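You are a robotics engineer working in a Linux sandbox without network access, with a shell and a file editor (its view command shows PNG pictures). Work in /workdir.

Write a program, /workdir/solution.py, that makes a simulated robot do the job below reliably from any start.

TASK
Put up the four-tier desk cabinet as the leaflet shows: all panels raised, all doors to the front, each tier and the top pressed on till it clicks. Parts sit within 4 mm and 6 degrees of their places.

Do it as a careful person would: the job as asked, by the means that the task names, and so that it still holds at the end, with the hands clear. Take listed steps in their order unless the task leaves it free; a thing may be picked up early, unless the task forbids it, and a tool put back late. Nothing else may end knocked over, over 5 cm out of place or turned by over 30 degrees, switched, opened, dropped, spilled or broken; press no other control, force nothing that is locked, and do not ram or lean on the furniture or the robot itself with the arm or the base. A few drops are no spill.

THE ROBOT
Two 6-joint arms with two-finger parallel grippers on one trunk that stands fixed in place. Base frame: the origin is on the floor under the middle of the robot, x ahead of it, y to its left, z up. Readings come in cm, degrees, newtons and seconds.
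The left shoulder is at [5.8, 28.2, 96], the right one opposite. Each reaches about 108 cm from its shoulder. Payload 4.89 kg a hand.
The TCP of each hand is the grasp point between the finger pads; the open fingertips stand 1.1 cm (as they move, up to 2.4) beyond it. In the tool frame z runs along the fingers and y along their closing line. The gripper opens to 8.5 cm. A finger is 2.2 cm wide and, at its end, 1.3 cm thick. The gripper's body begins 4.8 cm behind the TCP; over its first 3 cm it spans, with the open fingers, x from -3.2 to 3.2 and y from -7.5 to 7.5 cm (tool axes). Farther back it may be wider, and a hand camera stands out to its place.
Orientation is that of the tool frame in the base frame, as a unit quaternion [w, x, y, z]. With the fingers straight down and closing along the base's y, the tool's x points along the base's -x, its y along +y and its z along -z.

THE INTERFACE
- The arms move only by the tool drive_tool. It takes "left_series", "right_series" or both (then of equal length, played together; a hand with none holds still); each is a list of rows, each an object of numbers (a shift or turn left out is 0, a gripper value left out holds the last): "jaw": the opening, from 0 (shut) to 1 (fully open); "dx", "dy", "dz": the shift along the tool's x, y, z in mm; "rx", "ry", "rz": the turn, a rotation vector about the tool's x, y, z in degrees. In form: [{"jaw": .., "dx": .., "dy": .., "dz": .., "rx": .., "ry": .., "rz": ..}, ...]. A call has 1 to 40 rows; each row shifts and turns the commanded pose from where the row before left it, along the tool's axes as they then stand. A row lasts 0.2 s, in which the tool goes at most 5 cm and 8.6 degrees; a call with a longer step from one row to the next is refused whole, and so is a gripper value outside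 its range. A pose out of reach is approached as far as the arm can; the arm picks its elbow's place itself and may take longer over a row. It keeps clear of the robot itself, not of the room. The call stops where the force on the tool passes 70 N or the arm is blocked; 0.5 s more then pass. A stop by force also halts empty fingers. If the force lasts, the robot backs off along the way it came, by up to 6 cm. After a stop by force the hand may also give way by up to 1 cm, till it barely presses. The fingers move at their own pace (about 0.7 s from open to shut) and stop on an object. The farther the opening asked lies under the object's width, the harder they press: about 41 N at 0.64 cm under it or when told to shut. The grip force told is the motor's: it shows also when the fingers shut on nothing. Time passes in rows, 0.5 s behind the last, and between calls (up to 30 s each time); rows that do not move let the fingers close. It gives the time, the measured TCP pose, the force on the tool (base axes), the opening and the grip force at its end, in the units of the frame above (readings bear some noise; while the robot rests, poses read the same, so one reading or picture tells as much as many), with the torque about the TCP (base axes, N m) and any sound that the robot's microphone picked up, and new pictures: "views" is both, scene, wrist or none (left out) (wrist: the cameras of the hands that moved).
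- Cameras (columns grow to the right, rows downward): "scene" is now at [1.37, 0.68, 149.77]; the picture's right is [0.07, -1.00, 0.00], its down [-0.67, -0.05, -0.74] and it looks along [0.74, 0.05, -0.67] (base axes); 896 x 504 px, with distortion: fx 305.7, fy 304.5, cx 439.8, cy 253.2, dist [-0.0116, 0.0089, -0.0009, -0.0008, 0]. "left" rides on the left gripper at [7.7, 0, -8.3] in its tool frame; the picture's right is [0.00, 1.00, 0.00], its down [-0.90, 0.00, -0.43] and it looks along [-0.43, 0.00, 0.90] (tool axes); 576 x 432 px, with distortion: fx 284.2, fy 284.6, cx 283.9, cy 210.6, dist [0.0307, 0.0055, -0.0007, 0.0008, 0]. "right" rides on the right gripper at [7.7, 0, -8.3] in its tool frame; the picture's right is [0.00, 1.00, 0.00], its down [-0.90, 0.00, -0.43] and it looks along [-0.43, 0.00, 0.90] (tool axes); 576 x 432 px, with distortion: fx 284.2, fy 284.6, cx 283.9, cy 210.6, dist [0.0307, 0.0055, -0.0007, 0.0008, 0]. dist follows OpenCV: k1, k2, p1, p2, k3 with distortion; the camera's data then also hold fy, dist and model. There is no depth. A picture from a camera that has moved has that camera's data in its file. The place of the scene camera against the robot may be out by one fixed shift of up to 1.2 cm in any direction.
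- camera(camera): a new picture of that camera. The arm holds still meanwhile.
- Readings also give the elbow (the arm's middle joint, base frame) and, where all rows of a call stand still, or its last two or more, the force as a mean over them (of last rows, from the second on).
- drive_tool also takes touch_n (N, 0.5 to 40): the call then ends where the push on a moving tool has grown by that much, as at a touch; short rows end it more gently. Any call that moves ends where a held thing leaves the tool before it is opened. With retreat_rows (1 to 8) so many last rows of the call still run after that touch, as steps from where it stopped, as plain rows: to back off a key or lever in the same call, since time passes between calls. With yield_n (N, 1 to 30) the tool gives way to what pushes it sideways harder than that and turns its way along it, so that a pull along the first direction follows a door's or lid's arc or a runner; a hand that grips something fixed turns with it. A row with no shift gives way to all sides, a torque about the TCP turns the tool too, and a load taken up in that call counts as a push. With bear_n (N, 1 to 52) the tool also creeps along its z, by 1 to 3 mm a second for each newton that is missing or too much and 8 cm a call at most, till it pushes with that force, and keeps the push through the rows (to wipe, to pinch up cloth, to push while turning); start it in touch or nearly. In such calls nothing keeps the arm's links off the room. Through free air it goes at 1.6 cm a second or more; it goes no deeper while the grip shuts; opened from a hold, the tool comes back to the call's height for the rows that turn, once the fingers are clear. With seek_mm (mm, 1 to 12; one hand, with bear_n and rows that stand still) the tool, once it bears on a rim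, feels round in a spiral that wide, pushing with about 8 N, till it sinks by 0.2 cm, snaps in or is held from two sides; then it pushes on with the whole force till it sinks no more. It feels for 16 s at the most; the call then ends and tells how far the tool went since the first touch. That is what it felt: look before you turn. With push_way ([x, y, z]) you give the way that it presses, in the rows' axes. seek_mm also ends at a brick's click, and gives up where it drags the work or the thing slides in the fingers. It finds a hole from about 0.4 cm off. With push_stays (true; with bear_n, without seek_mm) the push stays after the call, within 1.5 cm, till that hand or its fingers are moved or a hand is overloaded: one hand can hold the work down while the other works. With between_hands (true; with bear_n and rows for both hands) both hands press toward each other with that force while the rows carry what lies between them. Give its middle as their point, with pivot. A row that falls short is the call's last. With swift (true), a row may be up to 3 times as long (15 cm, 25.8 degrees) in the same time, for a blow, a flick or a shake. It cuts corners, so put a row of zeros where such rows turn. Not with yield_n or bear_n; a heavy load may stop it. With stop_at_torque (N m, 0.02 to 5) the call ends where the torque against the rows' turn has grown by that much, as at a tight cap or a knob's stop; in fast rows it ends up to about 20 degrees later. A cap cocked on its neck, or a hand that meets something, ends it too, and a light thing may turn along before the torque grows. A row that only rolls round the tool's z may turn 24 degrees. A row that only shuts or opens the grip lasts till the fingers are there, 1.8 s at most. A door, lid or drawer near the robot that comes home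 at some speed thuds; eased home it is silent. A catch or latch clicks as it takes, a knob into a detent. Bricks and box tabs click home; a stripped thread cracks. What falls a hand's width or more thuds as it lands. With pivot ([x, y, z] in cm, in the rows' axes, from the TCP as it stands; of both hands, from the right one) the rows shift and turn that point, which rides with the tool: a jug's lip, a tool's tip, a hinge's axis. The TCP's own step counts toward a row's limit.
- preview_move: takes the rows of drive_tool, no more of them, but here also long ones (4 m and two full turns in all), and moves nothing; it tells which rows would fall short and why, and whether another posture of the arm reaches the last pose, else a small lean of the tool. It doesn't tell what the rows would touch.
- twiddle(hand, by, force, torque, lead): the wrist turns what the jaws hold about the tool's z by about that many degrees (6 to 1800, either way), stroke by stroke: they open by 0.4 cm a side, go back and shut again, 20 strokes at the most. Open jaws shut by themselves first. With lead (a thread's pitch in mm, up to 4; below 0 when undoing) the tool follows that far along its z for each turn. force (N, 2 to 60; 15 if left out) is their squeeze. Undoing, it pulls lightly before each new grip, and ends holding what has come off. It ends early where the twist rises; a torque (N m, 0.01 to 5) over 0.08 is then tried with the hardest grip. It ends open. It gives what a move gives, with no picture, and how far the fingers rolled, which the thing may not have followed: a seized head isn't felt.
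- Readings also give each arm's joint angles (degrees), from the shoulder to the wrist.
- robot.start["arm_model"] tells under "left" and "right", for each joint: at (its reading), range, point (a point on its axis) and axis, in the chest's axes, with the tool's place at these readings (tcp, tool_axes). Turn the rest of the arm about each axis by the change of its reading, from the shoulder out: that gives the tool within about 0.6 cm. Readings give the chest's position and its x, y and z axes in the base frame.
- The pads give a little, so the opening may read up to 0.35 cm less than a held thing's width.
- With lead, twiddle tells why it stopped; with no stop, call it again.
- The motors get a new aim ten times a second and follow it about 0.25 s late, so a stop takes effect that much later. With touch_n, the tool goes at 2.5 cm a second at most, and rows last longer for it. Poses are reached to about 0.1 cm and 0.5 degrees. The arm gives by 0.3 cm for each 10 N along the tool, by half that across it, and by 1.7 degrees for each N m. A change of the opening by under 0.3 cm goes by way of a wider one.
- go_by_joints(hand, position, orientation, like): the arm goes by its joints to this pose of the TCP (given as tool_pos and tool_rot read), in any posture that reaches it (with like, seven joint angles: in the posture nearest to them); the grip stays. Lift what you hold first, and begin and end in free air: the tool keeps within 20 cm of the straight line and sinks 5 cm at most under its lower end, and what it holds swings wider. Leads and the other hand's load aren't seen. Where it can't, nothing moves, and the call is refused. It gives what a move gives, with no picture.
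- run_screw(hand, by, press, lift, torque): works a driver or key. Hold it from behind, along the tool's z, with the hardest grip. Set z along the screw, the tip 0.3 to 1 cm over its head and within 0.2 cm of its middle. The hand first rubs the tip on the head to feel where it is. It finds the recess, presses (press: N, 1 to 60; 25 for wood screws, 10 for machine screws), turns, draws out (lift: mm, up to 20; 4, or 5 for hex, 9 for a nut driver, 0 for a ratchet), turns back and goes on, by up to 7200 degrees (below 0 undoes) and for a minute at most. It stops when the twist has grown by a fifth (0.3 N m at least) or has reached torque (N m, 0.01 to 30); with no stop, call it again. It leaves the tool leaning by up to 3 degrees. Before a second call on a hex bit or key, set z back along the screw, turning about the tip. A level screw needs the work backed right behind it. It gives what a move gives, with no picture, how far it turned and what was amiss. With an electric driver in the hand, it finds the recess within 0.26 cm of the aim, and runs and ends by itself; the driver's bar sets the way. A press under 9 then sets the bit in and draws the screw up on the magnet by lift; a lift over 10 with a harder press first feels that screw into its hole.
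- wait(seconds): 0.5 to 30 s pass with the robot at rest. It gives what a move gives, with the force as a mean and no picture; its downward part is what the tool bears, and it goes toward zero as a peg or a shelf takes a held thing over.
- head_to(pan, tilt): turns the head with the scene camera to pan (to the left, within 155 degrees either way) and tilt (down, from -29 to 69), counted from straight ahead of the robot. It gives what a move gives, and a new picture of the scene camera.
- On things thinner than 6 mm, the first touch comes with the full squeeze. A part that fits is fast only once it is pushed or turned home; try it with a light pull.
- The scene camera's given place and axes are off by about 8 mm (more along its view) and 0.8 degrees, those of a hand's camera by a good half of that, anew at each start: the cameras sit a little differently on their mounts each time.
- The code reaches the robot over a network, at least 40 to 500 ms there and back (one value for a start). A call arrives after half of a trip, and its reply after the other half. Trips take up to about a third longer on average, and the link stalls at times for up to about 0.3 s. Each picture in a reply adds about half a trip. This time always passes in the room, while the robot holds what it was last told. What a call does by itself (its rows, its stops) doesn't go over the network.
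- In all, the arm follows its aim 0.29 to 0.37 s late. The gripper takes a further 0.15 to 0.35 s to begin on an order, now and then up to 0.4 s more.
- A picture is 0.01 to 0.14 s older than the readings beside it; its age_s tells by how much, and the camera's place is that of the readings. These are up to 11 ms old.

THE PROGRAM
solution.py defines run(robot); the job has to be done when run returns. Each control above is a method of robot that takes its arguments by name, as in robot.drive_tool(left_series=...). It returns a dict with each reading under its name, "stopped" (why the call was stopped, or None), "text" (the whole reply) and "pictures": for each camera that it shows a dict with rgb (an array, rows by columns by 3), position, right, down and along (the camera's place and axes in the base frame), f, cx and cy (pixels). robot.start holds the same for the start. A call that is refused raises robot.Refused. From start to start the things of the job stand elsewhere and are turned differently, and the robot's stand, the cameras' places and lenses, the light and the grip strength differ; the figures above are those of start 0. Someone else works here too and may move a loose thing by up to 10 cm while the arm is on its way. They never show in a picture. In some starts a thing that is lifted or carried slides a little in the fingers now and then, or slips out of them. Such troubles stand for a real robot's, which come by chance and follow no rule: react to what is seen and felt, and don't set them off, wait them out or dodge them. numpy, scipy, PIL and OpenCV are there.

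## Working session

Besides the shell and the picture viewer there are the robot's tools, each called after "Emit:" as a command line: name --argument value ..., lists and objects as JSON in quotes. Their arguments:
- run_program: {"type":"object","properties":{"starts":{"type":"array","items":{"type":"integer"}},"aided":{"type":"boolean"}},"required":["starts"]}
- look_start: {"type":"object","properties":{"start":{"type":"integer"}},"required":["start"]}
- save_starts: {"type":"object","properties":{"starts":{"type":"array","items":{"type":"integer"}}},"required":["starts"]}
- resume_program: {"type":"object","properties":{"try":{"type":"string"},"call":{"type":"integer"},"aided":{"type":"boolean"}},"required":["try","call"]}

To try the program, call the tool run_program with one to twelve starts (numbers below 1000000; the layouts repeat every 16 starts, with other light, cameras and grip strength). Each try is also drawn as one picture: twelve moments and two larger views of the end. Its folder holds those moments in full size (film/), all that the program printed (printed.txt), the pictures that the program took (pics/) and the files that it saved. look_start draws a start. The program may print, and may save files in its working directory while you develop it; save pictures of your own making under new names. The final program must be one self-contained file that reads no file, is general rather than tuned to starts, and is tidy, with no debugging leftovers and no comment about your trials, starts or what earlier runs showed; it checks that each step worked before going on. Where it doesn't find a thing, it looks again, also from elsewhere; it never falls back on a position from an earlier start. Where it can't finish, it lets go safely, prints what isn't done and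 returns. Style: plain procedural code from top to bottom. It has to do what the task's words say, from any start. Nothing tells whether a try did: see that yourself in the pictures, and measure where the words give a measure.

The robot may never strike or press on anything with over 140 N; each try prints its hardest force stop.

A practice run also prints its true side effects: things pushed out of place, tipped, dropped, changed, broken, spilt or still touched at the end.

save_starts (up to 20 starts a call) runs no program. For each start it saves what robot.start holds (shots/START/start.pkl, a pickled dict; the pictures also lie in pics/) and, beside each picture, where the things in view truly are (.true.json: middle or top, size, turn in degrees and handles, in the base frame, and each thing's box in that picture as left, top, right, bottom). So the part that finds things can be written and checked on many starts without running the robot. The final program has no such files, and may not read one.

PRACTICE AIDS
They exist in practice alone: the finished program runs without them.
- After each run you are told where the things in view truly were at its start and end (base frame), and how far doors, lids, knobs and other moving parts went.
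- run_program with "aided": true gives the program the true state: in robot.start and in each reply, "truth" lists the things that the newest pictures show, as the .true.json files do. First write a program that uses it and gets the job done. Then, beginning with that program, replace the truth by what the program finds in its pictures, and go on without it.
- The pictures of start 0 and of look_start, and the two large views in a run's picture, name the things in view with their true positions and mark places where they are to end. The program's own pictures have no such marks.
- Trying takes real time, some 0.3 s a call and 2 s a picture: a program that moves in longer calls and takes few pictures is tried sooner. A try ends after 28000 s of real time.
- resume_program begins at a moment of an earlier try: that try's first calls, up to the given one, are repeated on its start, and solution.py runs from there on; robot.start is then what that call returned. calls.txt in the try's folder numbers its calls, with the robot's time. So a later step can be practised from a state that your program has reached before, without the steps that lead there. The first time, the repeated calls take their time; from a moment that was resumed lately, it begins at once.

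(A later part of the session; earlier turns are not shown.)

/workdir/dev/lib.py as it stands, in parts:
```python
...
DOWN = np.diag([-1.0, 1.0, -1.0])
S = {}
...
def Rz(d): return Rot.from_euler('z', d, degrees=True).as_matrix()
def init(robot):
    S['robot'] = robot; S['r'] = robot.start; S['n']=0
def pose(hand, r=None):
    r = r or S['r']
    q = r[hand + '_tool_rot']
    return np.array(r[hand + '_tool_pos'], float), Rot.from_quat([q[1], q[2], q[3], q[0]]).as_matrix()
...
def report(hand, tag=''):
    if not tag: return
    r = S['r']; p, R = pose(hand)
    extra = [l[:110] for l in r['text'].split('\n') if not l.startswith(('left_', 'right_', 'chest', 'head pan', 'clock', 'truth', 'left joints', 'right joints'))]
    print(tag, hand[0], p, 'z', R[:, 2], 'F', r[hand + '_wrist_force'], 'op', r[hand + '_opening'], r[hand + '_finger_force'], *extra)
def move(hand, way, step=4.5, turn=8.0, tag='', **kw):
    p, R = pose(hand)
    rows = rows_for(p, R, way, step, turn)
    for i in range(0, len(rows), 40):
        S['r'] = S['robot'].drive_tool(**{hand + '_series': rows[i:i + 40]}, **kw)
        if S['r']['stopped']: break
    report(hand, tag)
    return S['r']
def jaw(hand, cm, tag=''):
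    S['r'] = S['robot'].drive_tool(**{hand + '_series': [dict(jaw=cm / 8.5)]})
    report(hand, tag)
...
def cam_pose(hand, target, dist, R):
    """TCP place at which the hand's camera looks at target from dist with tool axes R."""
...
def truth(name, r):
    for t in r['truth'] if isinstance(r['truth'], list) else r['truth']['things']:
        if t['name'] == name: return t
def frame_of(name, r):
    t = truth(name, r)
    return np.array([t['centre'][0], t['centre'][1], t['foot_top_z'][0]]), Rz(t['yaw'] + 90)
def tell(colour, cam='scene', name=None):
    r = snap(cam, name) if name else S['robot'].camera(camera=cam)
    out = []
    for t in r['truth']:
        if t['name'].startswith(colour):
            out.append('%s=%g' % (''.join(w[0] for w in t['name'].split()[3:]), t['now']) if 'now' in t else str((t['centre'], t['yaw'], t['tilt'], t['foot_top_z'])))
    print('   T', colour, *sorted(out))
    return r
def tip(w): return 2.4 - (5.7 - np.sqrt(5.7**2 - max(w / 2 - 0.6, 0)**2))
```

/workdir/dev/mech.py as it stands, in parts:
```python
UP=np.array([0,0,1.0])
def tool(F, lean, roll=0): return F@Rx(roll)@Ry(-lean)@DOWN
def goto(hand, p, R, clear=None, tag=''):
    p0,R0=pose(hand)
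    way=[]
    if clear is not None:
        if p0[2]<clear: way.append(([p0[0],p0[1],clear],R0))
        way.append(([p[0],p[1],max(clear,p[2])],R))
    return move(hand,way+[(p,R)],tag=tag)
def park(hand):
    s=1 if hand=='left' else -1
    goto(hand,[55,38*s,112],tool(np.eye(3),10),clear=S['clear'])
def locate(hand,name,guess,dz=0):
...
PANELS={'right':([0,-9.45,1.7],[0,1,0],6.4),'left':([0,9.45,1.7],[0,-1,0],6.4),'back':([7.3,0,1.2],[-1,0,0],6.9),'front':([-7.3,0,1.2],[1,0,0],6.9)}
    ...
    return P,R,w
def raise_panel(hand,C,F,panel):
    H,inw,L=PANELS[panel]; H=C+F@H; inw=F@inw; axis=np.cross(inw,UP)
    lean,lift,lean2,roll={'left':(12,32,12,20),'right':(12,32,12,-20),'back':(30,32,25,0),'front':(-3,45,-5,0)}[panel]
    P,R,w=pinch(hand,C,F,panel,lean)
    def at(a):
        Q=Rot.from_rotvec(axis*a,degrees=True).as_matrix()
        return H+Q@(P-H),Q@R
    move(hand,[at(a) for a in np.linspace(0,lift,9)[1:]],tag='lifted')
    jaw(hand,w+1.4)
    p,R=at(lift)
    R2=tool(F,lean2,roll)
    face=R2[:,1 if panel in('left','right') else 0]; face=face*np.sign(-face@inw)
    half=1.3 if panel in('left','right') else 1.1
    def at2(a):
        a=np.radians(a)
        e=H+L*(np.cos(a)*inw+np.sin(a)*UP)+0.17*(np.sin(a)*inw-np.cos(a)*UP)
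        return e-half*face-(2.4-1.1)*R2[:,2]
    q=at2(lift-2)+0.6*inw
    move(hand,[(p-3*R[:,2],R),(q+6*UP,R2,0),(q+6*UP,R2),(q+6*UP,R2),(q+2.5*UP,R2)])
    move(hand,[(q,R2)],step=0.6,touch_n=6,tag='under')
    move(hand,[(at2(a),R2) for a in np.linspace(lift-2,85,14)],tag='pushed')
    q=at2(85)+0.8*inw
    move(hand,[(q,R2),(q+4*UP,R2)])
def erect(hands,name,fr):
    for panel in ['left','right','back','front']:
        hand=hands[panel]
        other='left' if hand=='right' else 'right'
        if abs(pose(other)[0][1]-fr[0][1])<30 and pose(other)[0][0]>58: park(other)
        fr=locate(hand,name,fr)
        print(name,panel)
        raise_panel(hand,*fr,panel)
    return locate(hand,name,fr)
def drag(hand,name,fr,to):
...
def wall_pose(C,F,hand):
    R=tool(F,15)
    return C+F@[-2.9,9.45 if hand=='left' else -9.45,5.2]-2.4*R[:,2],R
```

Emit:
resume_program --try "006_start0" --call 67 --aided true

```text
start 0: the program ran to its end; ended at 240 s after 79 calls; force stops 0; side effects: none; picture: runs/007_start0/film.png
truly, at the start (base frame, cm): white desk tier middle [76.1, 1.2, 75.2], turned -81.0 degrees; blue desk tier middle [71.0, 25.8, 75.2], turned -88.0 degrees; green desk tier middle [73.4, -21.7, 75.2], turned -90.0 degrees; pink desk tier middle [95.2, 27.1, 75.2], turned -82.0 degrees; desk cabinet top middle [91.4, -23.5, 75.3], turned -90.0 degrees; green desk tier door frame middle [69.2, -21.7, 75.2], turned to -0.0 degrees (shut 0.0, open 90.0); green desk tier left door middle [69.7, -17.7, 75.3], turned to -0.0 degrees (shut 0.0, open 95.0); green desk tier right door middle [69.6, -25.8, 75.3], turned to -0.0 degrees (shut 0.0, open 95.0); blue desk tier left door middle [67.2, 29.7, 75.3], turned to -0.0 degrees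 (shut 0.0, open 95.0); blue desk tier door frame middle [66.9, 25.7, 75.2], turned to -0.0 degrees (shut 0.0, open 90.0); green desk tier left side panel middle [73.4, -15.5, 75.8], turned to -0.0 degrees (shut 0.0, open 90.0); blue desk tier right door middle [67.5, 21.6, 75.3], turned to -0.0 degrees (shut 0.0, open 95.0); blue desk tier left side panel middle [70.8, 32.0, 75.8], turned to -0.0 degrees (shut 0.0, open 90.0); green desk tier right side panel middle [73.3, -28.0, 75.8], turned to -0.0 degrees (shut 0.0, open 90.0); blue desk tier right side panel middle [71.3, 19.6, 75.8], turned to -0.0 degrees (shut 0.0, open 90.0); blue desk tier back panel middle [74.9, 25.9, 75.2], turned to -0.0 degrees (shut 0.0, open 90.0)
truly, at the end (base frame, cm): white desk tier middle [76.1, 1.2, 75.2], turned -81.0 degrees; blue desk tier middle [70.4, 25.8, 75.2], turned -88.0 degrees; green desk tier middle [73.4, -21.7, 75.2], turned -90.0 degrees; pink desk tier middle [95.2, 27.1, 75.2], turned -82.0 degrees; desk cabinet top middle [91.4, -23.5, 75.3], turned -90.0 degrees; blue desk tier door frame middle [66.3, 25.7, 75.2], turned to -0.0 degrees (shut 0.0, open 90.0); blue desk tier right door middle [66.8, 21.7, 75.3], turned to -0.0 degrees (shut 0.0, open 95.0); blue desk tier left door middle [66.5, 29.7, 75.3], turned to -0.0 degrees (shut 0.0, open 95.0); blue desk tier right side panel middle [70.7, 16.4, 78.9], turned to 90.0 degrees (shut 0.0, open 90.0); blue desk tier left side panel middle [70.1, 35.3, 78.9], turned to 90.0 degrees (shut 0.0, open 90.0); blue desk tier back panel middle [74.2, 25.9, 75.2], turned to -0.0 degrees (shut 0.0, open 90.0); white desk tier left side panel middle [75.2, 7.4, 75.8], turned to -0.0 degrees (shut 0.0, open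 90.0); white desk tier left door middle [71.9, 4.6, 75.3], turned to -0.0 degrees (shut 0.0, open 95.0); pink desk tier right door middle [92.1, 22.6, 75.3], turned to -0.0 degrees (shut 0.0, open 95.0); white desk tier door frame middle [72.1, 0.6, 75.2], turned to -0.0 degrees (shut 0.0, open 90.0); white desk tier back panel middle [79.9, 1.8, 75.2], turned to -0.0 degrees (shut 0.0, open 90.0)
truly, parts that move: green desk tier door frame turns from 0 (shut) to 90 (open) degrees: -0 at the start, -0 to -0 on the way, -0 at the end; green desk tier left door turns from 0 (shut) to 95 (open) degrees: -0 at the start, -0 to -0 on the way, -0 at the end; green desk tier right door turns from 0 (shut) to 95 (open) degrees: -0 at the start, -0 to -0 on the way, -0 at the end; blue desk tier left door turns from 0 (shut) to 95 (open) degrees: -0 at the start, -0 to 0.1 on the way, -0 at the end; blue desk tier door frame turns from 0 (shut) to 90 (open) degrees: -0 at the start, -0 to 50 on the way, -0 at the end; green desk tier left side panel turns from 0 (shut) to 90 (open) degrees: -0 at the start, -0 to -0 on the way, -0 at the end; blue desk tier right door turns from 0 (shut) to 95 (open) degrees: -0 at the start, -0 to 0.1 on the way, -0 at the end; blue desk tier left side panel turns from 0 (shut) to 90 (open) degrees: -0 at the start, -0 to 90 on the way, 90 at the end
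   T blue ([71.6, 25.8, 75.2], -88.0, 0, [74.0, 76.4]) bp=-0 df=-0 ld=-0 lsp=90 rd=-0 rsp=89.9
RES back 0.03 2.41 24.0 -> 2.41 2.0 | 25 25.5 [-0.1  0.1  1.2] 0 1.5 None | 50 49.2 [0.1 0.  1.2] 0 2.0 None
   T blue ([71.7, 25.9, 75.2], -88.0, 0, [74.0, 76.4]) bp=-0 df=-0 ld=-0 lsp=90 rd=-0 rsp=90
RES back 0.08 2.39 23.9 -> 2.39 1.0 | 25 24.7 [0.2 0.  1.2] 0 1.0 None | 50 47.3 [0.3 0.  1.2] 0 0.9 None
   T blue ([72.0, 25.9, 75.2], -88.0, 0, [74.0, 76.4]) bp=-0 df=-0 ld=-0 lsp=90 rd=-0 rsp=90
RES back 0.14 2.41 23.5 -> 2.41 5.1 | 25 27.6 [ 0.2 -0.1  1.2] 0 5.6 None | 50 44.0 [0.8 0.1 1.4] 2 6.1 None
   T blue ([72.6, 25.9, 75.2], -89.0, 0, [74.0, 76.4]) bp=-0 df=-0 ld=-0 lsp=90 rd=-0 rsp=90
RES front 0.0 1.59 23.6 -> 1.59 1.3 | 25 20.8 [-0.2  0.1  1.2] 0 1.0 None | 50 47.5 [-0.1  0.   1.2] 0 1.2 None
   T blue ([72.5, 26.0, 75.2], -88.0, 0, [74.0, 76.4]) bp=-0 df=-0 ld=-0 lsp=90 rd=-0 rsp=90
RES front 0.06 1.61 23.5 -> 1.61 2.3 | 25 26.8 [0.1 0.  1.2] 0 2.1 None | 50 50.0 [-0.3  0.   1.3] 1 2.1 None
   T blue ([72.3, 26.0, 75.2], -88.0, 0, [74.0, 76.4]) bp=-0 df=-0 ld=-0 lsp=90 rd=-0 rsp=90
RES front 0.12 1.6 26.6 -> 1.6 2.7 | 25 10.9 [-0.8  0.   1.8] 4 7.0 None | 50 16.0 [-2.5 -0.2  2.5] 10 6.6 None
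```

```bash
cd /workdir; grep RES $(ls -d runs/* | tail -1)/printed.txt | cut -c1-260
```

```text
RES back 0.03 2.41 24.0 -> 2.41 2.0 | 25 25.5 [-0.1  0.1  1.2] 0 1.5 None | 50 49.2 [0.1 0.  1.2] 0 2.0 None
RES back 0.08 2.39 23.9 -> 2.39 1.0 | 25 24.7 [0.2 0.  1.2] 0 1.0 None | 50 47.3 [0.3 0.  1.2] 0 0.9 None
RES back 0.14 2.41 23.5 -> 2.41 5.1 | 25 27.6 [ 0.2 -0.1  1.2] 0 5.6 None | 50 44.0 [0.8 0.1 1.4] 2 6.1 None
RES front 0.0 1.59 23.6 -> 1.59 1.3 | 25 20.8 [-0.2  0.1  1.2] 0 1.0 None | 50 47.5 [-0.1  0.   1.2] 0 1.2 None
RES front 0.06 1.61 23.5 -> 1.61 2.3 | 25 26.8 [0.1 0.  1.2] 0 2.1 None | 50 50.0 [-0.3  0.   1.3] 1 2.1 None
RES front 0.12 1.6 26.6 -> 1.6 2.7 | 25 10.9 [-0.8  0.   1.8] 4 7.0 None | 50 16.0 [-2.5 -0.2  2.5] 10 6.6 None
```

```bash
cd /workdir
python3 - <<'EOF'
s=open('/workdir/dev/mech.py').read()
a=s.index('def raise_panel'); b=s.index('def erect')
s=s[:a]+'''TABS={'left':(4.45,2.8),'right':(4.45,2.8),'back':(4.6,2.4),'front':(4.25,1.6)}
def swing_pose(C,F,panel,R0,theta,phi,w):
    H,inw,L=PANELS[panel]; H=C+F@H; inw=F@inw; axis=np.cross(inw,UP)
    t=np.radians(theta); d=TABS[panel][0]
    Q=H+d*(np.cos(t)*inw+np.sin(t)*UP)+1.0*(np.cos(t)*UP-np.sin(t)*inw)+0.1*UP*min(1,theta/20)
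    R=Rot.from_rotvec(axis*(theta-phi),degrees=True).as_matrix()@R0
    side=R[:,0]*np.sign(R0[:,0]@inw)
    return Q+(0.4-tip(w))*R[:,2]-(1.1-0.4)*side,R
def raise_panel(hand,C,F,panel):
    H,inw,L=PANELS[panel]; H=C+F@H; inw=F@inw; axis=np.cross(inw,UP)
    w=TABS[panel][1]
    R0=F@DOWN if panel in('back','front') else F@Rz(-90 if hand=='left' else 90)@DOWN
    phi,rigid,lift,tilt2={'left':(25,54,54,8),'right':(25,54,54,8),'back':(42,S.get('rigid',68),70,20),'front':(20,68,68,0)}[panel]
    P,R=swing_pose(C,F,panel,R0,0,phi,w)
    move(hand,[(P+7*UP,R,(w+1.6)/8.5),(P+1.8*UP,R)])
    move(hand,[(P,R)],step=0.4,touch_n=6,tag='down')
    jaw(hand,w-0.5,tag='pinch')
    move(hand,[swing_pose(C,F,panel,R0,a,phi,w) for a in np.linspace(0,rigid,14)[1:]],tag='lifted')
    if rigid<lift:
        jaw(hand,S['r'][hand+'_opening']-0.02,tag='weak')
        move(hand,[swing_pose(C,F,panel,R0,a,phi+a-rigid,w) for a in np.linspace(rigid,lift,8)[1:]],tag='lifted2')
    jaw(hand,w+1.4)
    p,R=pose(hand)
    tell(S['name'].split()[0],hand)
    R2=Rot.from_rotvec(axis*-tilt2,degrees=True).as_matrix()@R0
    face=R2[:,0]*np.sign(-R2[:,0]@inw)
    def at2(a):
        a=np.radians(a)
        e=H+L*(np.cos(a)*inw+np.sin(a)*UP)+0.17*(np.sin(a)*inw-np.cos(a)*UP)
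        return e-1.1*face-(2.4-1.0)*R2[:,2]
    q=at2(lift-8)+0.6*inw
    away=p-2.0*R[:,2]+1*UP
    top=C[2]+13
    move(hand,[(away,R),([*away[:2],top],R),([*q[:2],top],R2,0),([*q[:2],top],R2),(q+2.5*UP,R2)])
    move(hand,[(q,R2)],step=0.6,touch_n=6,tag='under')
    move(hand,[(at2(a),R2) for a in np.linspace(lift-8,85,10)],tag='pushed')
    q=at2(85)+0.8*inw
    move(hand,[(q,R2),(q+4*UP,R2)])
'''+s[b:]
s=s.replace("    for panel in ['left','right','back','front']:\n        hand=hands[panel]","    S['name']=name\n    for panel in hands:\n        hand=hands[panel]")
open('/workdir/dev/mech.py','w').write(s)
EOF
cat > dev/e7.py <<'EOF'
def run(robot):
    init(robot); S['clear']=90
    for h in ['left','right']: cam_pose(h,[0,0,0],1,DOWN)
    W=frame_of('white desk tier',robot.start); B=frame_of('blue desk tier',robot.start)
    S['rigid']=48
    W=erect(dict(left='left',right='right',back='right',front='right'),'white desk tier',W)
    park('right')
    S['rigid']=70
    B=drag('left','blue desk tier',B,(np.array([B[0][0],W[0][1]+33,74]),B[1]))
    B=erect(dict(right='left',left='left',back='left',front='left'),'blue desk tier',B)
EOF
cat dev/lib.py dev/mech.py dev/e7.py > solution.py
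```

```text
(no output)
```

Emit:
run_program --starts '[0]' --aided true

```text
start 0: the program ran to its end; ended at 208 s after 112 calls; force stops 0; side effects: none; picture: runs/008_start0/film.png
truly, at the start (base frame, cm): white desk tier middle [76.1, 1.2, 75.2], turned -81.0 degrees; blue desk tier middle [71.0, 25.8, 75.2], turned -88.0 degrees; green desk tier middle [73.4, -21.7, 75.2], turned -90.0 degrees; pink desk tier middle [95.2, 27.1, 75.2], turned -82.0 degrees; desk cabinet top middle [91.4, -23.5, 75.3], turned -90.0 degrees; green desk tier door frame middle [69.2, -21.7, 75.2], turned to -0.0 degrees (shut 0.0, open 90.0); green desk tier left door middle [69.7, -17.7, 75.3], turned to -0.0 degrees (shut 0.0, open 95.0); green desk tier right door middle [69.6, -25.8, 75.3], turned to -0.0 degrees (shut 0.0, open 95.0); blue desk tier left door middle [67.2, 29.7, 75.3], turned to -0.0 degrees (shut 0.0, open 95.0); blue desk tier door frame middle [66.9, 25.7, 75.2], turned to -0.0 degrees (shut 0.0, open 90.0); green desk tier left side panel middle [73.4, -15.5, 75.8], turned to -0.0 degrees (shut 0.0, open 90.0); blue desk tier right door middle [67.5, 21.6, 75.3], turned to -0.0 degrees (shut 0.0, open 95.0); blue desk tier left side panel middle [70.8, 32.0, 75.8], turned to -0.0 degrees (shut 0.0, open 90.0); green desk tier right side panel middle [73.3, -28.0, 75.8], turned to -0.0 degrees (shut 0.0, open 90.0); blue desk tier right side panel middle [71.3, 19.6, 75.8], turned to -0.0 degrees (shut 0.0, open 90.0); blue desk tier back panel middle [74.9, 25.9, 75.2], turned to -0.0 degrees (shut 0.0, open 90.0)
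truly, at the end (base frame, cm): white desk tier middle [76.2, 1.5, 75.2], turned -81.0 degrees; blue desk tier middle [71.4, 34.9, 75.2], turned -87.0 degrees; green desk tier middle [73.4, -21.7, 75.2], turned -90.0 degrees; pink desk tier middle [95.2, 27.1, 75.2], turned -82.0 degrees; desk cabinet top middle [91.4, -23.5, 75.3], turned -90.0 degrees; blue desk tier door frame middle [64.2, 34.6, 78.3], turned to 90.0 degrees (shut 0.0, open 90.0); blue desk tier right door middle [64.4, 30.5, 78.7], turned to -0.0 degrees (shut 0.0, open 95.0); blue desk tier left door middle [64.0, 38.6, 78.7], turned to -0.0 degrees (shut 0.0, open 95.0); blue desk tier right side panel middle [71.9, 25.4, 78.9], turned to 90.0 degrees (shut 0.0, open 90.0); blue desk tier left side panel middle [71.0, 44.3, 78.9], turned to 90.0 degrees (shut 0.0, open 90.0); blue desk tier back panel middle [78.7, 35.2, 78.6], turned to 90.0 degrees (shut 0.0, open 90.0); white desk tier left side panel middle [74.8, 10.9, 78.9], turned to 90.0 degrees (shut 0.0, open 90.0); pink desk tier left door middle [90.9, 30.6, 75.3], turned to -0.0 degrees (shut 0.0, open 95.0); pink desk tier door frame middle [91.1, 26.6, 75.2], turned to -0.0 degrees (shut 0.0, open 90.0); pink desk tier left side panel middle [94.3, 33.3, 75.8], turned to -0.0 degrees (shut 0.0, open 90.0); white desk tier left door middle [68.4, 4.4, 78.7], turned to -0.0 degrees (shut 0.0, open 95.0)
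truly, parts that move: green desk tier door frame turns from 0 (shut) to 90 (open) degrees: -0 at the start, -0 to -0 on the way, -0 at the end; green desk tier left door turns from 0 (shut) to 95 (open) degrees: -0 at the start, -0 to -0 on the way, -0 at the end; green desk tier right door turns from 0 (shut) to 95 (open) degrees: -0 at the start, -0 to -0 on the way, -0 at the end; blue desk tier left door turns from 0 (shut) to 95 (open) degrees: -0 at the start, -0 to -0 on the way, -0 at the end; blue desk tier door frame turns from 0 (shut) to 90 (open) degrees: -0 at the start, -0 to 90 on the way, 90 at the end; green desk tier left side panel turns from 0 (shut) to 90 (open) degrees: -0 at the start, -0 to -0 on the way, -0 at the end; blue desk tier right door turns from 0 (shut) to 95 (open) degrees: -0 at the start, -0 to -0 on the way, -0 at the end; blue desk tier left side panel turns from 0 (shut) to 90 (open) degrees: -0 at the start, -0 to 90 on the way, 90 at the end
.4]) bp=-0 df=-0 ld=-0 lsp=-0 rd=-0 rsp=-0
blue desk tier right
down l [71.3  29.59 78.75] z [ 0.02 -0.42 -0.91] F [0.5, 0.5, 0.2] op 4.38 0.1
pinch l [71.29 29.59 78.76] z [ 0.01 -0.42 -0.91] F [0.7, -0.3, 0.6] op 2.8 23.6
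lifted l [71.55 25.39 81.58] z [-0.02  0.48 -0.88] F [1.2, -0.5, -1.2] op 2.8 24.0
   T blue ([71.1, 34.5, 75.2], -88.0, 0, [74.0, 76.4]) bp=-0 df=-0 ld=-0 lsp=-0 rd=-0 rsp=51.3
under l [71.35 31.44 81.43] z [ 0.01 -0.14 -0.99] F [-0.1, 0.0, 0.4] op 0.0 33.3
pushed l [71.43 27.04 83.19] z [ 0.01 -0.14 -0.99] F [0.2, -0.9, -0.3] op 0.0 33.0
   T blue ([71.1, 34.5, 75.2], -88.0, 0, [74.0, 76.4]) bp=-0 df=-0 ld=-0 lsp=-0 rd=-0 rsp=90
blue desk tier left
down l [70.89 39.27 78.68] z [-0.02  0.42 -0.91] F [0.1, 0.9, -0.3] op 4.37 0.1
pinch l [70.88 39.27 78.68] z [-0.02  0.42 -0.91] F [-0.3, -0.3, 0.2] op 2.8 23.8
lifted l [70.81 43.7  81.35] z [ 0.02 -0.49 -0.87] F [-0.4, 0.6, -0.5] op 2.8 23.1
   T blue ([71.2, 34.7, 75.2], -88.0, 0, [74.0, 76.4]) bp=-0 df=-0 ld=-0 lsp=54 rd=-0 rsp=90
under l [70.93 37.52 81.3 ] z [-0.01  0.14 -0.99] F [-0.1, -0.7, 0.4] op 0.01 27.8
pushed l [70.88 42.04 83.33] z [-0.01  0.14 -0.99] F [0.2, 0.2, 0.0] op 0.01 29.0
   T blue ([71.2, 34.7, 75.2], -88.0, 0, [74.0, 76.4]) bp=-0 df=-0 ld=-0 lsp=90 rd=-0 rsp=90
blue desk tier back
down l [73.13 34.75 78.2 ] z [ 0.67  0.03 -0.74] F [-1.0, 1.1, 0.3] op 3.98 0.1
pinch l [73.12 34.76 78.19] z [ 0.67  0.03 -0.74] F [-0.5, -0.5, 1.1] op 2.4 23.3
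lifted l [79.42 35.14 81.42] z [-0.47 -0.02 -0.88] F [0.9, 0.2, -1.0] op 2.4 23.9
   T blue ([71.4, 34.8, 75.2], -88.0, 0, [74.0, 76.4]) bp=67.2 df=-0 ld=-0 lsp=90 rd=-0 rsp=90
under l [73.01 34.79 82.24] z [ 0.34  0.02 -0.94] F [-0.3, -0.9, 0.0] op 0.0 31.0
pushed l [76.19 35.   83.08] z [ 0.34  0.   -0.94] F [-0.2, -0.4, 0.5] op 0.0 31.1
   T blue ([71.5, 34.8, 75.2], -88.0, 0, [74.0, 76.4]) bp=90 df=-0 ld=-0 lsp=90 rd=-0 rsp=90
blue desk tier front
down l [68.47 34.57 78.51] z [-0.34 -0.01 -0.94] F [0.1, 0.5, 0.7] op 3.2 0.0
pinch l [68.48 34.58 78.51] z [-0.34 -0.01 -0.94] F [0.2, -0.9, 0.1] op 1.59 26.5
lifted l [62.88 34.52 80.5 ] z [ 0.74  0.03 -0.67] F [0.3, -0.4, -1.1] op 1.59 27.0
   T blue ([71.4, 34.9, 75.2], -87.0, 0, [74.0, 76.4]) bp=89.9 df=65.8 ld=-0 lsp=90 rd=-0 rsp=90
under l [69.49 34.82 82.41] z [ 0.  0. -1.] F [-0.6, 0.7, -0.7] op 0.01 32.1
pushed l [65.94 34.64 83.45] z [-0.  0. -1.] F [0.0, 0.6, 1.1] op 0.01 32.7
   T blue ([71.4, 34.9, 75.2], -87.0, 0, [74.0, 76.4]) bp=90 df=90 ld=-0 lsp=90 rd=-0 rsp=90
```

```bash
cd /workdir; d=$(ls -d runs/* | tail -1); echo $d; grep " T \|stop\|reach\|weak\|lifted\|ound" $d/printed.txt | cut -c1-200 | sed 's/z \[[^]]*\]//; s/, \[74.0, 76.4\]//' | head -32; tail -1 $d/calls.txt
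```

```text
runs/008_start0
   T white ([76.1, 1.2, 75.2], -81.0, 0) bp=-0 df=-0 ld=-0 lsp=-0 rd=-0 rsp=-0
lifted l [74.74 10.35 81.44]  F [-0.5, 0.2, -1.4] op 2.8 23.7
   T white ([76.1, 1.4, 75.2], -81.0, 0) bp=-0 df=-0 ld=-0 lsp=52.6 rd=-0 rsp=-0
   T white ([76.1, 1.4, 75.2], -81.0, 0) bp=-0 df=-0 ld=-0 lsp=90 rd=-0 rsp=-0
lifted r [77.54 -7.62 81.31]  F [0.3, 0.4, -0.9] op 2.78 24.1
   T white ([76.1, 1.4, 75.2], -81.0, 0) bp=-0 df=-0 ld=-0 lsp=90 rd=-0 rsp=53.8
   T white ([76.1, 1.4, 75.2], -81.0, 0) bp=-0 df=-0 ld=-0 lsp=90 rd=-0 rsp=90
lifted r [81.94  2.33 81.27]  F [0.8, -0.9, -0.9] op 2.38 23.6
weak r [81.95  2.33 81.26]  F [-0.8, 1.2, -0.4] op 2.38 0.1 heard: thud
lifted2 r [83.56  2.57 81.96]  F [-0.4, 0.5, -0.3] op 2.38 0.1
   T white ([76.3, 1.5, 75.2], -82.0, 0) bp=-0 df=-0 ld=-0 lsp=90 rd=-0 rsp=90
   T white ([76.3, 1.5, 75.2], -82.0, 0) bp=-0 df=-0 ld=-0 lsp=90 rd=-0 rsp=90
lifted r [67.84  0.26 80.43]  F [-0.3, 0.2, -1.0] op 1.6 26.2
   T white ([76.3, 1.5, 75.2], -81.0, 0) bp=-0 df=66.4 ld=-0 lsp=90 rd=-0 rsp=90
   T white ([76.2, 1.5, 75.2], -81.0, 0) bp=-0 df=90 ld=-0 lsp=90 rd=-0 rsp=90
   T blue ([71.0, 25.8, 75.2], -88.0, 0) bp=-0 df=-0 ld=-0 lsp=-0 rd=-0 rsp=-0
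   T blue ([71.1, 34.5, 75.2], -88.0, 0) bp=-0 df=-0 ld=-0 lsp=-0 rd=-0 rsp=-0
lifted l [71.55 25.39 81.58]  F [1.2, -0.5, -1.2] op 2.8 24.0
   T blue ([71.1, 34.5, 75.2], -88.0, 0) bp=-0 df=-0 ld=-0 lsp=-0 rd=-0 rsp=51.3
   T blue ([71.1, 34.5, 75.2], -88.0, 0) bp=-0 df=-0 ld=-0 lsp=-0 rd=-0 rsp=90
lifted l [70.81 43.7  81.35]  F [-0.4, 0.6, -0.5] op 2.8 23.1
   T blue ([71.2, 34.7, 75.2], -88.0, 0) bp=-0 df=-0 ld=-0 lsp=54 rd=-0 rsp=90
   T blue ([71.2, 34.7, 75.2], -88.0, 0) bp=-0 df=-0 ld=-0 lsp=90 rd=-0 rsp=90
lifted l [79.42 35.14 81.42]  F [0.9, 0.2, -1.0] op 2.4 23.9
   T blue ([71.4, 34.8, 75.2], -88.0, 0) bp=67.2 df=-0 ld=-0 lsp=90 rd=-0 rsp=90
   T blue ([71.5, 34.8, 75.2], -88.0, 0) bp=90 df=-0 ld=-0 lsp=90 rd=-0 rsp=90
lifted l [62.88 34.52 80.5 ]  F [0.3, -0.4, -1.1] op 1.59 27.0
   T blue ([71.4, 34.9, 75.2], -87.0, 0) bp=89.9 df=65.8 ld=-0 lsp=90 rd=-0 rsp=90
   T blue ([71.4, 34.9, 75.2], -87.0, 0) bp=90 df=90 ld=-0 lsp=90 rd=-0 rsp=90
112 207.7 s camera
```

```bash
cd /workdir
cat >> dev/mech.py <<'EOF'
def take(hand,C,F):
    P,R=wall_pose(C,F,hand)
    goto(hand,P+7*UP,R,clear=C[2]+15)
    jaw(hand,2.2)
    move(hand,[(P+3.5*UP,R)])
    move(hand,[(P,R)],step=0.5,touch_n=6,tag='wall')
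    jaw(hand,0,tag='held')
    return P,R
def carry(hand,name,fr,to,over,look=True):
    P,R=take(hand,*fr)
    P2,R2=wall_pose(*to,hand)
    z=P2[2]+over
    move(hand,[([*P[:2],z],R),([*P2[:2],z],R2)],step=2,turn=3,tag='carried')
    S['n']+=1
    tell(name.split()[0],hand,'c%03d'%S['n'])
    return P2,R2
EOF
cat > dev/e8.py <<'EOF'
def run(robot):
    init(robot); S['clear']=90
    for h in ['left','right']: cam_pose(h,[0,0,0],1,DOWN)
    h='left'; I=np.eye(3)
    W0=frame_of('white desk tier',robot.start); B=frame_of('blue desk tier',robot.start)
    S['rigid']=70
    order=dict(right='left',left='left',back='left',front='left')
    B=drag(h,'blue desk tier',B,(np.array([71,40,74]),I))
    W=drag(h,'white desk tier',W0,(np.array([72,15,74]),I))
    W=erect(order,'white desk tier',W)
    P,R=carry(h,'white desk tier',W,(W0[0],I),1.5)
    move(h,[(P-0.5*UP,R)],step=0.3,touch_n=4,tag='set')
    jaw(h,2.2); move(h,[(P+6*UP,R)])
    W=locate(h,'white desk tier',(W0[0],I))
    B=erect(order,'blue desk tier',B)
    P,R=carry(h,'blue desk tier',B,(W[0]+8.1*UP,W[1]),2)
    move(h,[(P-1.5*UP,R)],step=0.2,touch_n=4,tag='set')
    tell('blue',h,'set'); tell('white','right','setr')
    jaw(h,2.2,tag='open'); move(h,[(P+6*UP,R)],tag='away')
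    locate(h,'blue desk tier',(W[0]+8*UP,W[1]))
EOF
cat dev/lib.py dev/mech.py dev/e8.py > solution.py
```

```text
(no output)
```

Emit:
run_program --starts '[0]' --aided true

```text
start 0: the program ran to its end; ended at 255 s after 142 calls; force stops 0; side effects: none; picture: runs/009_start0/film.png
truly, at the start (base frame, cm): white desk tier middle [76.1, 1.2, 75.2], turned -81.0 degrees; blue desk tier middle [71.0, 25.8, 75.2], turned -88.0 degrees; green desk tier middle [73.4, -21.7, 75.2], turned -90.0 degrees; pink desk tier middle [95.2, 27.1, 75.2], turned -82.0 degrees; desk cabinet top middle [91.4, -23.5, 75.3], turned -90.0 degrees; green desk tier door frame middle [69.2, -21.7, 75.2], turned to -0.0 degrees (shut 0.0, open 90.0); green desk tier left door middle [69.7, -17.7, 75.3], turned to -0.0 degrees (shut 0.0, open 95.0); green desk tier right door middle [69.6, -25.8, 75.3], turned to -0.0 degrees (shut 0.0, open 95.0); blue desk tier left door middle [67.2, 29.7, 75.3], turned to -0.0 degrees (shut 0.0, open 95.0); blue desk tier door frame middle [66.9, 25.7, 75.2], turned to -0.0 degrees (shut 0.0, open 90.0); green desk tier left side panel middle [73.4, -15.5, 75.8], turned to -0.0 degrees (shut 0.0, open 90.0); blue desk tier right door middle [67.5, 21.6, 75.3], turned to -0.0 degrees (shut 0.0, open 95.0); blue desk tier left side panel middle [70.8, 32.0, 75.8], turned to -0.0 degrees (shut 0.0, open 90.0); green desk tier right side panel middle [73.3, -28.0, 75.8], turned to -0.0 degrees (shut 0.0, open 90.0); blue desk tier right side panel middle [71.3, 19.6, 75.8], turned to -0.0 degrees (shut 0.0, open 90.0); blue desk tier back panel middle [74.9, 25.9, 75.2], turned to -0.0 degrees (shut 0.0, open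 90.0)
truly, at the end (base frame, cm): white desk tier middle [76.3, 1.1, 75.2], turned -90.0 degrees; blue desk tier middle [76.4, 1.3, 82.9], turned -90.0 degrees; green desk tier middle [73.4, -21.7, 75.2], turned -90.0 degrees; pink desk tier middle [95.2, 27.1, 75.2], turned -82.0 degrees; desk cabinet top middle [91.4, -23.5, 75.3], turned -90.0 degrees; blue desk tier door frame middle [69.2, 1.3, 86.0], turned to 90.0 degrees (shut 0.0, open 90.0); blue desk tier right door middle [69.2, -2.8, 86.4], turned to 0.0 degrees (shut 0.0, open 95.0); blue desk tier left door middle [69.2, 5.3, 86.4], turned to 0.0 degrees (shut 0.0, open 95.0); blue desk tier right side panel middle [76.5, -8.2, 86.6], turned to 90.0 degrees (shut 0.0, open 90.0); blue desk tier left side panel middle [76.4, 10.7, 86.6], turned to 90.0 degrees (shut 0.0, open 90.0); blue desk tier back panel middle [83.7, 1.3, 86.3], turned to 90.0 degrees (shut 0.0, open 90.0); white desk tier right door middle [69.0, -2.9, 78.7], turned to -0.0 degrees (shut 0.0, open 95.0); white desk tier door frame middle [69.1, 1.1, 78.3], turned to 90.0 degrees (shut 0.0, open 90.0); white desk tier left door middle [69.0, 5.1, 78.7], turned to -0.0 degrees (shut 0.0, open 95.0); white desk tier right side panel middle [76.3, -8.3, 78.9], turned to 90.0 degrees (shut 0.0, open 90.0); white desk tier left side panel middle [76.3, 10.6, 78.9], turned to 90.0 degrees (shut 0.0, open 90.0)
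truly, parts that move: green desk tier door frame turns from 0 (shut) to 90 (open) degrees: -0 at the start, -0 to -0 on the way, -0 at the end; green desk tier left door turns from 0 (shut) to 95 (open) degrees: -0 at the start, -0 to -0 on the way, -0 at the end; green desk tier right door turns from 0 (shut) to 95 (open) degrees: -0 at the start, -0 to -0 on the way, -0 at the end; blue desk tier left door turns from 0 (shut) to 95 (open) degrees: -0 at the start, -0 to -0 on the way, 0 at the end; blue desk tier door frame turns from 0 (shut) to 90 (open) degrees: -0 at the start, -0 to 90 on the way, 90 at the end; green desk tier left side panel turns from 0 (shut) to 90 (open) degrees: -0 at the start, -0 to -0 on the way, -0 at the end; blue desk tier right door turns from 0 (shut) to 95 (open) degrees: -0 at the start, -0 to -0 on the way, 0 at the end; blue desk tier left side panel turns from 0 (shut) to 90 (open) degrees: -0 at the start, -0 to 90 on the way, 90 at the end
 0, [74.0, 76.4]) bp=-0 df=-0 ld=-0 lsp=52.9 rd=-0 rsp=90
under l [71.25 43.11 81.5 ] z [-0.    0.14 -0.99] F [-0.4, -0.1, -0.3] op 0.0 32.4
pushed l [71.2  47.46 83.31] z [ 0.01  0.14 -0.99] F [-0.1, 0.4, 0.1] op 0.0 32.0
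   T blue ([71.1, 40.3, 75.2], -90.0, 0, [74.0, 76.4]) bp=-0 df=-0 ld=-0 lsp=89.9 rd=-0 rsp=90
blue desk tier back
down l [72.88 40.2  78.17] z [ 0.67  0.   -0.75] F [0.6, -0.3, -0.3] op 3.99 0.0
pinch l [72.87 40.2  78.18] z [ 0.67  0.   -0.75] F [0.1, 0.1, -0.1] op 2.42 24.0
lifted l [79.3  40.27 81.4 ] z [-0.47 -0.   -0.88] F [0.1, 0.2, 2.3] op 2.42 23.3
   T blue ([71.5, 40.3, 75.2], -91.0, 0, [74.0, 76.4]) bp=66.4 df=-0 ld=-0 lsp=90 rd=-0 rsp=90
under l [72.83 40.3  82.  ] z [ 0.34 -0.   -0.94] F [0.4, 0.3, 0.3] op 0.01 31.5
pushed l [76.17 40.4  83.07] z [ 0.34 -0.   -0.94] F [-0.7, 0.0, 0.1] op 0.01 32.0
   T blue ([71.5, 40.3, 75.2], -91.0, 0, [74.0, 76.4]) bp=90 df=-0 ld=-0 lsp=90 rd=-0 rsp=90
blue desk tier front
down l [68.57 40.28 78.34] z [-0.34  0.   -0.94] F [0.0, -0.5, -0.4] op 3.18 0.1
pinch l [68.58 40.29 78.35] z [-0.34 -0.   -0.94] F [0.6, -0.3, -0.6] op 1.6 26.3
lifted l [62.85 40.42 80.43] z [ 0.74 -0.01 -0.67] F [-0.3, 0.2, -1.1] op 1.6 26.6
   T blue ([71.4, 40.3, 75.2], -91.0, 0, [74.0, 76.4]) bp=90 df=67.5 ld=-0 lsp=90 rd=-0 rsp=90
under l [69.42 40.35 82.51] z [ 0.  0. -1.] F [-1.1, -0.1, 0.2] op 0.0 32.6
pushed l [66.15 40.33 83.54] z [-0.01  0.   -1.  ] F [0.2, -0.7, -0.6] op 0.0 32.8
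   T blue ([71.4, 40.3, 75.2], -91.0, 0, [74.0, 76.4]) bp=90 df=90 ld=-0 lsp=90 rd=-0 rsp=90
wall l [68.01 49.76 81.4 ] z [ 0.26 -0.01 -0.97] F [-0.2, 0.5, 0.0] op 2.21 0.0
held l [68.   49.81 81.38] z [ 0.26 -0.01 -0.97] F [0.5, 0.3, -1.0] op 0.4 36.5
carried l [73.01 10.64 91.55] z [ 0.26 -0.   -0.97] F [0.0, -0.4, -2.0] op 0.4 36.8
   T blue ([76.6, 1.2, 85.3], -90.0, 0, [84.1, 86.6]) bp=90 df=90 ld=0 lsp=90 rd=0 rsp=90
set l [72.83 10.7  89.1 ] z [ 0.26 -0.   -0.97] F [0.6, -0.1, -0.6] op 0.4 37.6 stopped in row 17 (left hand): the force on the tool changed by as much as was asked; the commanded pose now l
   T blue ([76.4, 1.3, 82.9], -90.0, 0, [81.7, 84.2]) bp=90 df=90 ld=0 lsp=90 rd=0 rsp=90
   T white ([76.3, 1.1, 75.2], -90.0, 0, [74.0, 76.4]) bp=-0 df=90 ld=-0 lsp=90 rd=-0
open l [72.82 10.69 88.99] z [ 0.26  0.01 -0.97] F [0.4, 0.6, -0.1] op 2.19 0.3
away l [72.91 10.49 95.54] z [ 0.26 -0.   -0.97] F [0.0, -0.3, 0.5] op 2.19 0.0
   T blue ([76.4, 1.3, 82.9], -90.0, 0, [81.7, 84.1]) bp=90 df=90 ld=0 lsp=90 rd=0 rsp=90
```

```bash
cd /workdir; d=$(ls -d runs/* | tail -1); echo $d; grep -A8 "^wall" $d/printed.txt | cut -c1-200 | head -9;  grep "heard\|reach" $d/printed.txt; tail -1 $d/calls.txt; cd $d; python3 -c "
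import cv2,numpy as np,glob
cv2.imwrite('/workdir/pics/a.png',np.hstack([cv2.imread(n) for n in sorted(glob.glob('c0*.png'))+[sorted(glob.glob('v0*.png'))[-1]]]))
"
```

```text
runs/009_start0
wall l [68.62 24.46 81.48] z [ 0.26 -0.   -0.97] F [0.1, 0.6, -0.2] op 2.17 0.0
held l [68.61 24.46 81.48] z [ 0.26 -0.   -0.97] F [-0.2, 0.2, 0.1] op 0.39 37.0
carried l [72.53 10.88 82.93] z [ 0.26  0.   -0.97] F [-0.3, -0.1, -2.0] op 0.39 37.5
   T white ([76.1, 1.5, 76.6], -90.0, 0, [75.3, 77.9]) bp=-0 df=90 ld=0 lsp=90 rd=0 rsp=90
set l [72.72 10.54 81.5 ] z [ 0.26 -0.   -0.97] F [-0.1, 0.5, -2.1] op 0.39 37.4 stopped in row 7 (left hand): the force on the tool changed by as much as was asked; the commanded pose now li
   T white ([76.3, 1.1, 75.2], -90.0, 0, [74.0, 76.4]) bp=-0 df=90 ld=0 lsp=90 rd=0 rsp=90
   T blue ([71.1, 40.1, 75.2], -90.0, 0, [74.0, 76.4]) bp=-0 df=-0 ld=-0 lsp=-0 rd=-0 rsp=-0
blue desk tier right
down l [71.04 35.27 78.84] z [-0.   -0.42 -0.91] F [-1.0, 0.3, 0.4] op 4.41 0.0
under l [73.45 14.98 82.11] z [ 0.34  0.   -0.94] F [-0.2, 0.3, -0.5] op 3.8 0.1 heard: thud
142 255.1 s camera
```

View /workdir/pics/a.png

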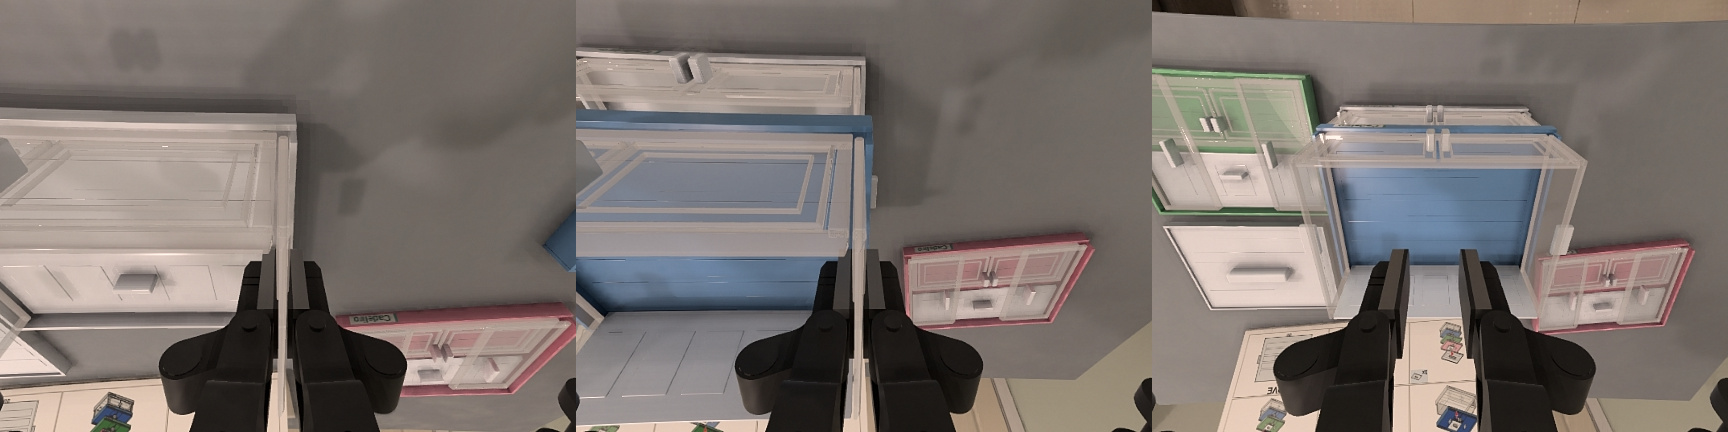

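```bash
cd /workdir; d=runs/009_start0; grep -A8 "^white desk tier back" $d/printed.txt | cut -c1-230; grep -n camera $d/calls.txt | sed -n 5,9p; sed -n 38,52p $d/calls.txt | tr '\n' ';'
```

```text
white desk tier back
down l [73.69 15.02 78.21] z [ 0.67 -0.01 -0.74] F [-1.0, 0.5, 0.1] op 4.03 0.0
pinch l [73.66 15.   78.13] z [ 0.67  0.   -0.74] F [-0.2, 0.4, -0.4] op 2.4 24.2
lifted l [80.09 15.02 81.46] z [-0.47 -0.01 -0.88] F [-0.6, 0.4, -0.2] op 2.4 23.1
   T white ([72.1, 15.0, 75.2], -90.0, 0, [74.0, 76.4]) bp=68.6 df=-0 ld=-0 lsp=90 rd=-0 rsp=90
under l [73.45 14.98 82.11] z [ 0.34  0.   -0.94] F [-0.2, 0.3, -0.5] op 3.8 0.1 heard: thud
pushed l [76.9  14.81 83.05] z [ 0.34 -0.01 -0.94] F [0.4, -0.8, -0.7] op 3.8 0.1
   T white ([72.3, 15.0, 75.2], -90.0, 0, [74.0, 76.4]) bp=-0 df=-0 ld=-0 lsp=90 rd=-0 rsp=90
white desk tier front
30:30 53.9 s camera
36:36 65.7 s camera
42:42 77.6 s camera
48:48 89.0 s camera
54:54 99.8 s camera
38 70.1 s drive_tool;39 72.9 s drive_tool;40 74.1 s drive_tool;41 77.5 s drive_tool;42 77.6 s camera;43 79.8 s drive_tool;44 81.8 s drive_tool;45 84.0 s drive_tool;46 87.4 s drive_tool;47 88.8 s drive_tool;48 89.0 s camera;49 90.2 s drive_tool;50 94.1 s drive_tool;51 96.9 s drive_tool;52 98.1 s drive_tool;
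```

```bash
cd /workdir
python3 - <<'EOF'
s=open('/workdir/dev/lib.py').read()
s=s.replace("    if not tag: return\n","    if not tag and not S['r']['stopped'] and 'heard' not in S['r']['text'] and 'reach' not in S['r']['text']: return\n")
open('/workdir/dev/lib.py','w').write(s)
s=open('/workdir/dev/mech.py').read()
s=s.replace("""    away=p-2.0*R[:,2]+1*UP
    top=C[2]+13
    move(hand,[(away,R),([*away[:2],top],R),""","""    top=C[2]+13
    Rm=R0 if panel=='back' else R
    move(hand,[([*(p[:2]+2.4*(R[:2,2]-Rm[:2,2])),top],Rm),""")
s=s.replace("'back':(42,S.get('rigid',68),70,20)","'back':(44,67,67,20)")
s=s.replace("    jaw(hand,w+1.4)\n    p,R=pose(hand)\n","""    for a in S.get('probe',{}).get(panel,[]):
        move(hand,[swing_pose(C,F,panel,R0,a,phi,w)]); jaw(hand,w+1.4); S['robot'].wait(seconds=1.5)
        key=S['name']+{'back':' back panel','front':' door frame'}[panel]
        a1=truth(key,S['robot'].camera(camera=hand))['now']; print('RES',panel,a,a1)
        if a1<a-6: move(hand,[swing_pose(C,F,panel,R0,b,phi,w) for b in np.linspace(a,a1,10)]); a=a1
        jaw(hand,w-0.5)
        move(hand,[swing_pose(C,F,panel,R0,b,phi,w) for b in np.linspace(a,lift,10)])
    jaw(hand,w+1.4)
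    p,R=pose(hand)
""")
s=s.replace("tag='down'","tag=''").replace("tag='pinch'","tag=''").replace("tag='under'","tag=''").replace("tag='pushed'","tag=''").replace("tag='lifted'","tag=''").replace("        print(name,panel)\n","")
open('/workdir/dev/mech.py','w').write(s)
s=open('/workdir/dev/e8.py').read()
s=s.replace("    W0=frame_of","""    for lean in [45,52,60]:
        R=tool(I,lean)
        goto('right',[76,-42,81],R,clear=88); jaw('right',4)
        move('right',[([76,-42,75],R)],step=0.3,touch_n=4)
        p,R=pose('right'); T=p+tip(4)*R[:,2]
        print('RES lean',lean,'corner height',(T+1.1*R[:,0])[2]-74,'cam',(p+R@[7.7,0,-8.3])[2]-74)
    park('right')
    W0=frame_of""")
s=s.replace("    B=erect(order,'blue","    S['probe']=dict(back=[64,61,58],front=[64,61,58])\n    B=erect(order,'blue")
s+="""    for f in [10,20,30,40,50]:
        C,F=W[0]+7.7*UP,W[1]; R=tool(F,10)
        if f==10:
            jaw(h,0); goto(h,C+[0,0,4]-2.4*R[:,2],R,clear=C[2]+14)
            move(h,[(C-2.4*R[:,2],R)],step=0.2,touch_n=4,tag='floor')
        S['r']=robot.drive_tool(left_series=[{}]*8,bear_n=f,push_way=list(R.T@-UP)); report(h,'press%d'%f)
    p,R=pose(h); move(h,[(p+12*UP,R)])
    locate(h,'blue desk tier',(W[0]+8*UP,W[1]))
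"""
open('/workdir/dev/e9.py','w').write(s)
EOF
cat dev/lib.py dev/mech.py dev/e9.py > solution.py
```

```text
(no output)
```

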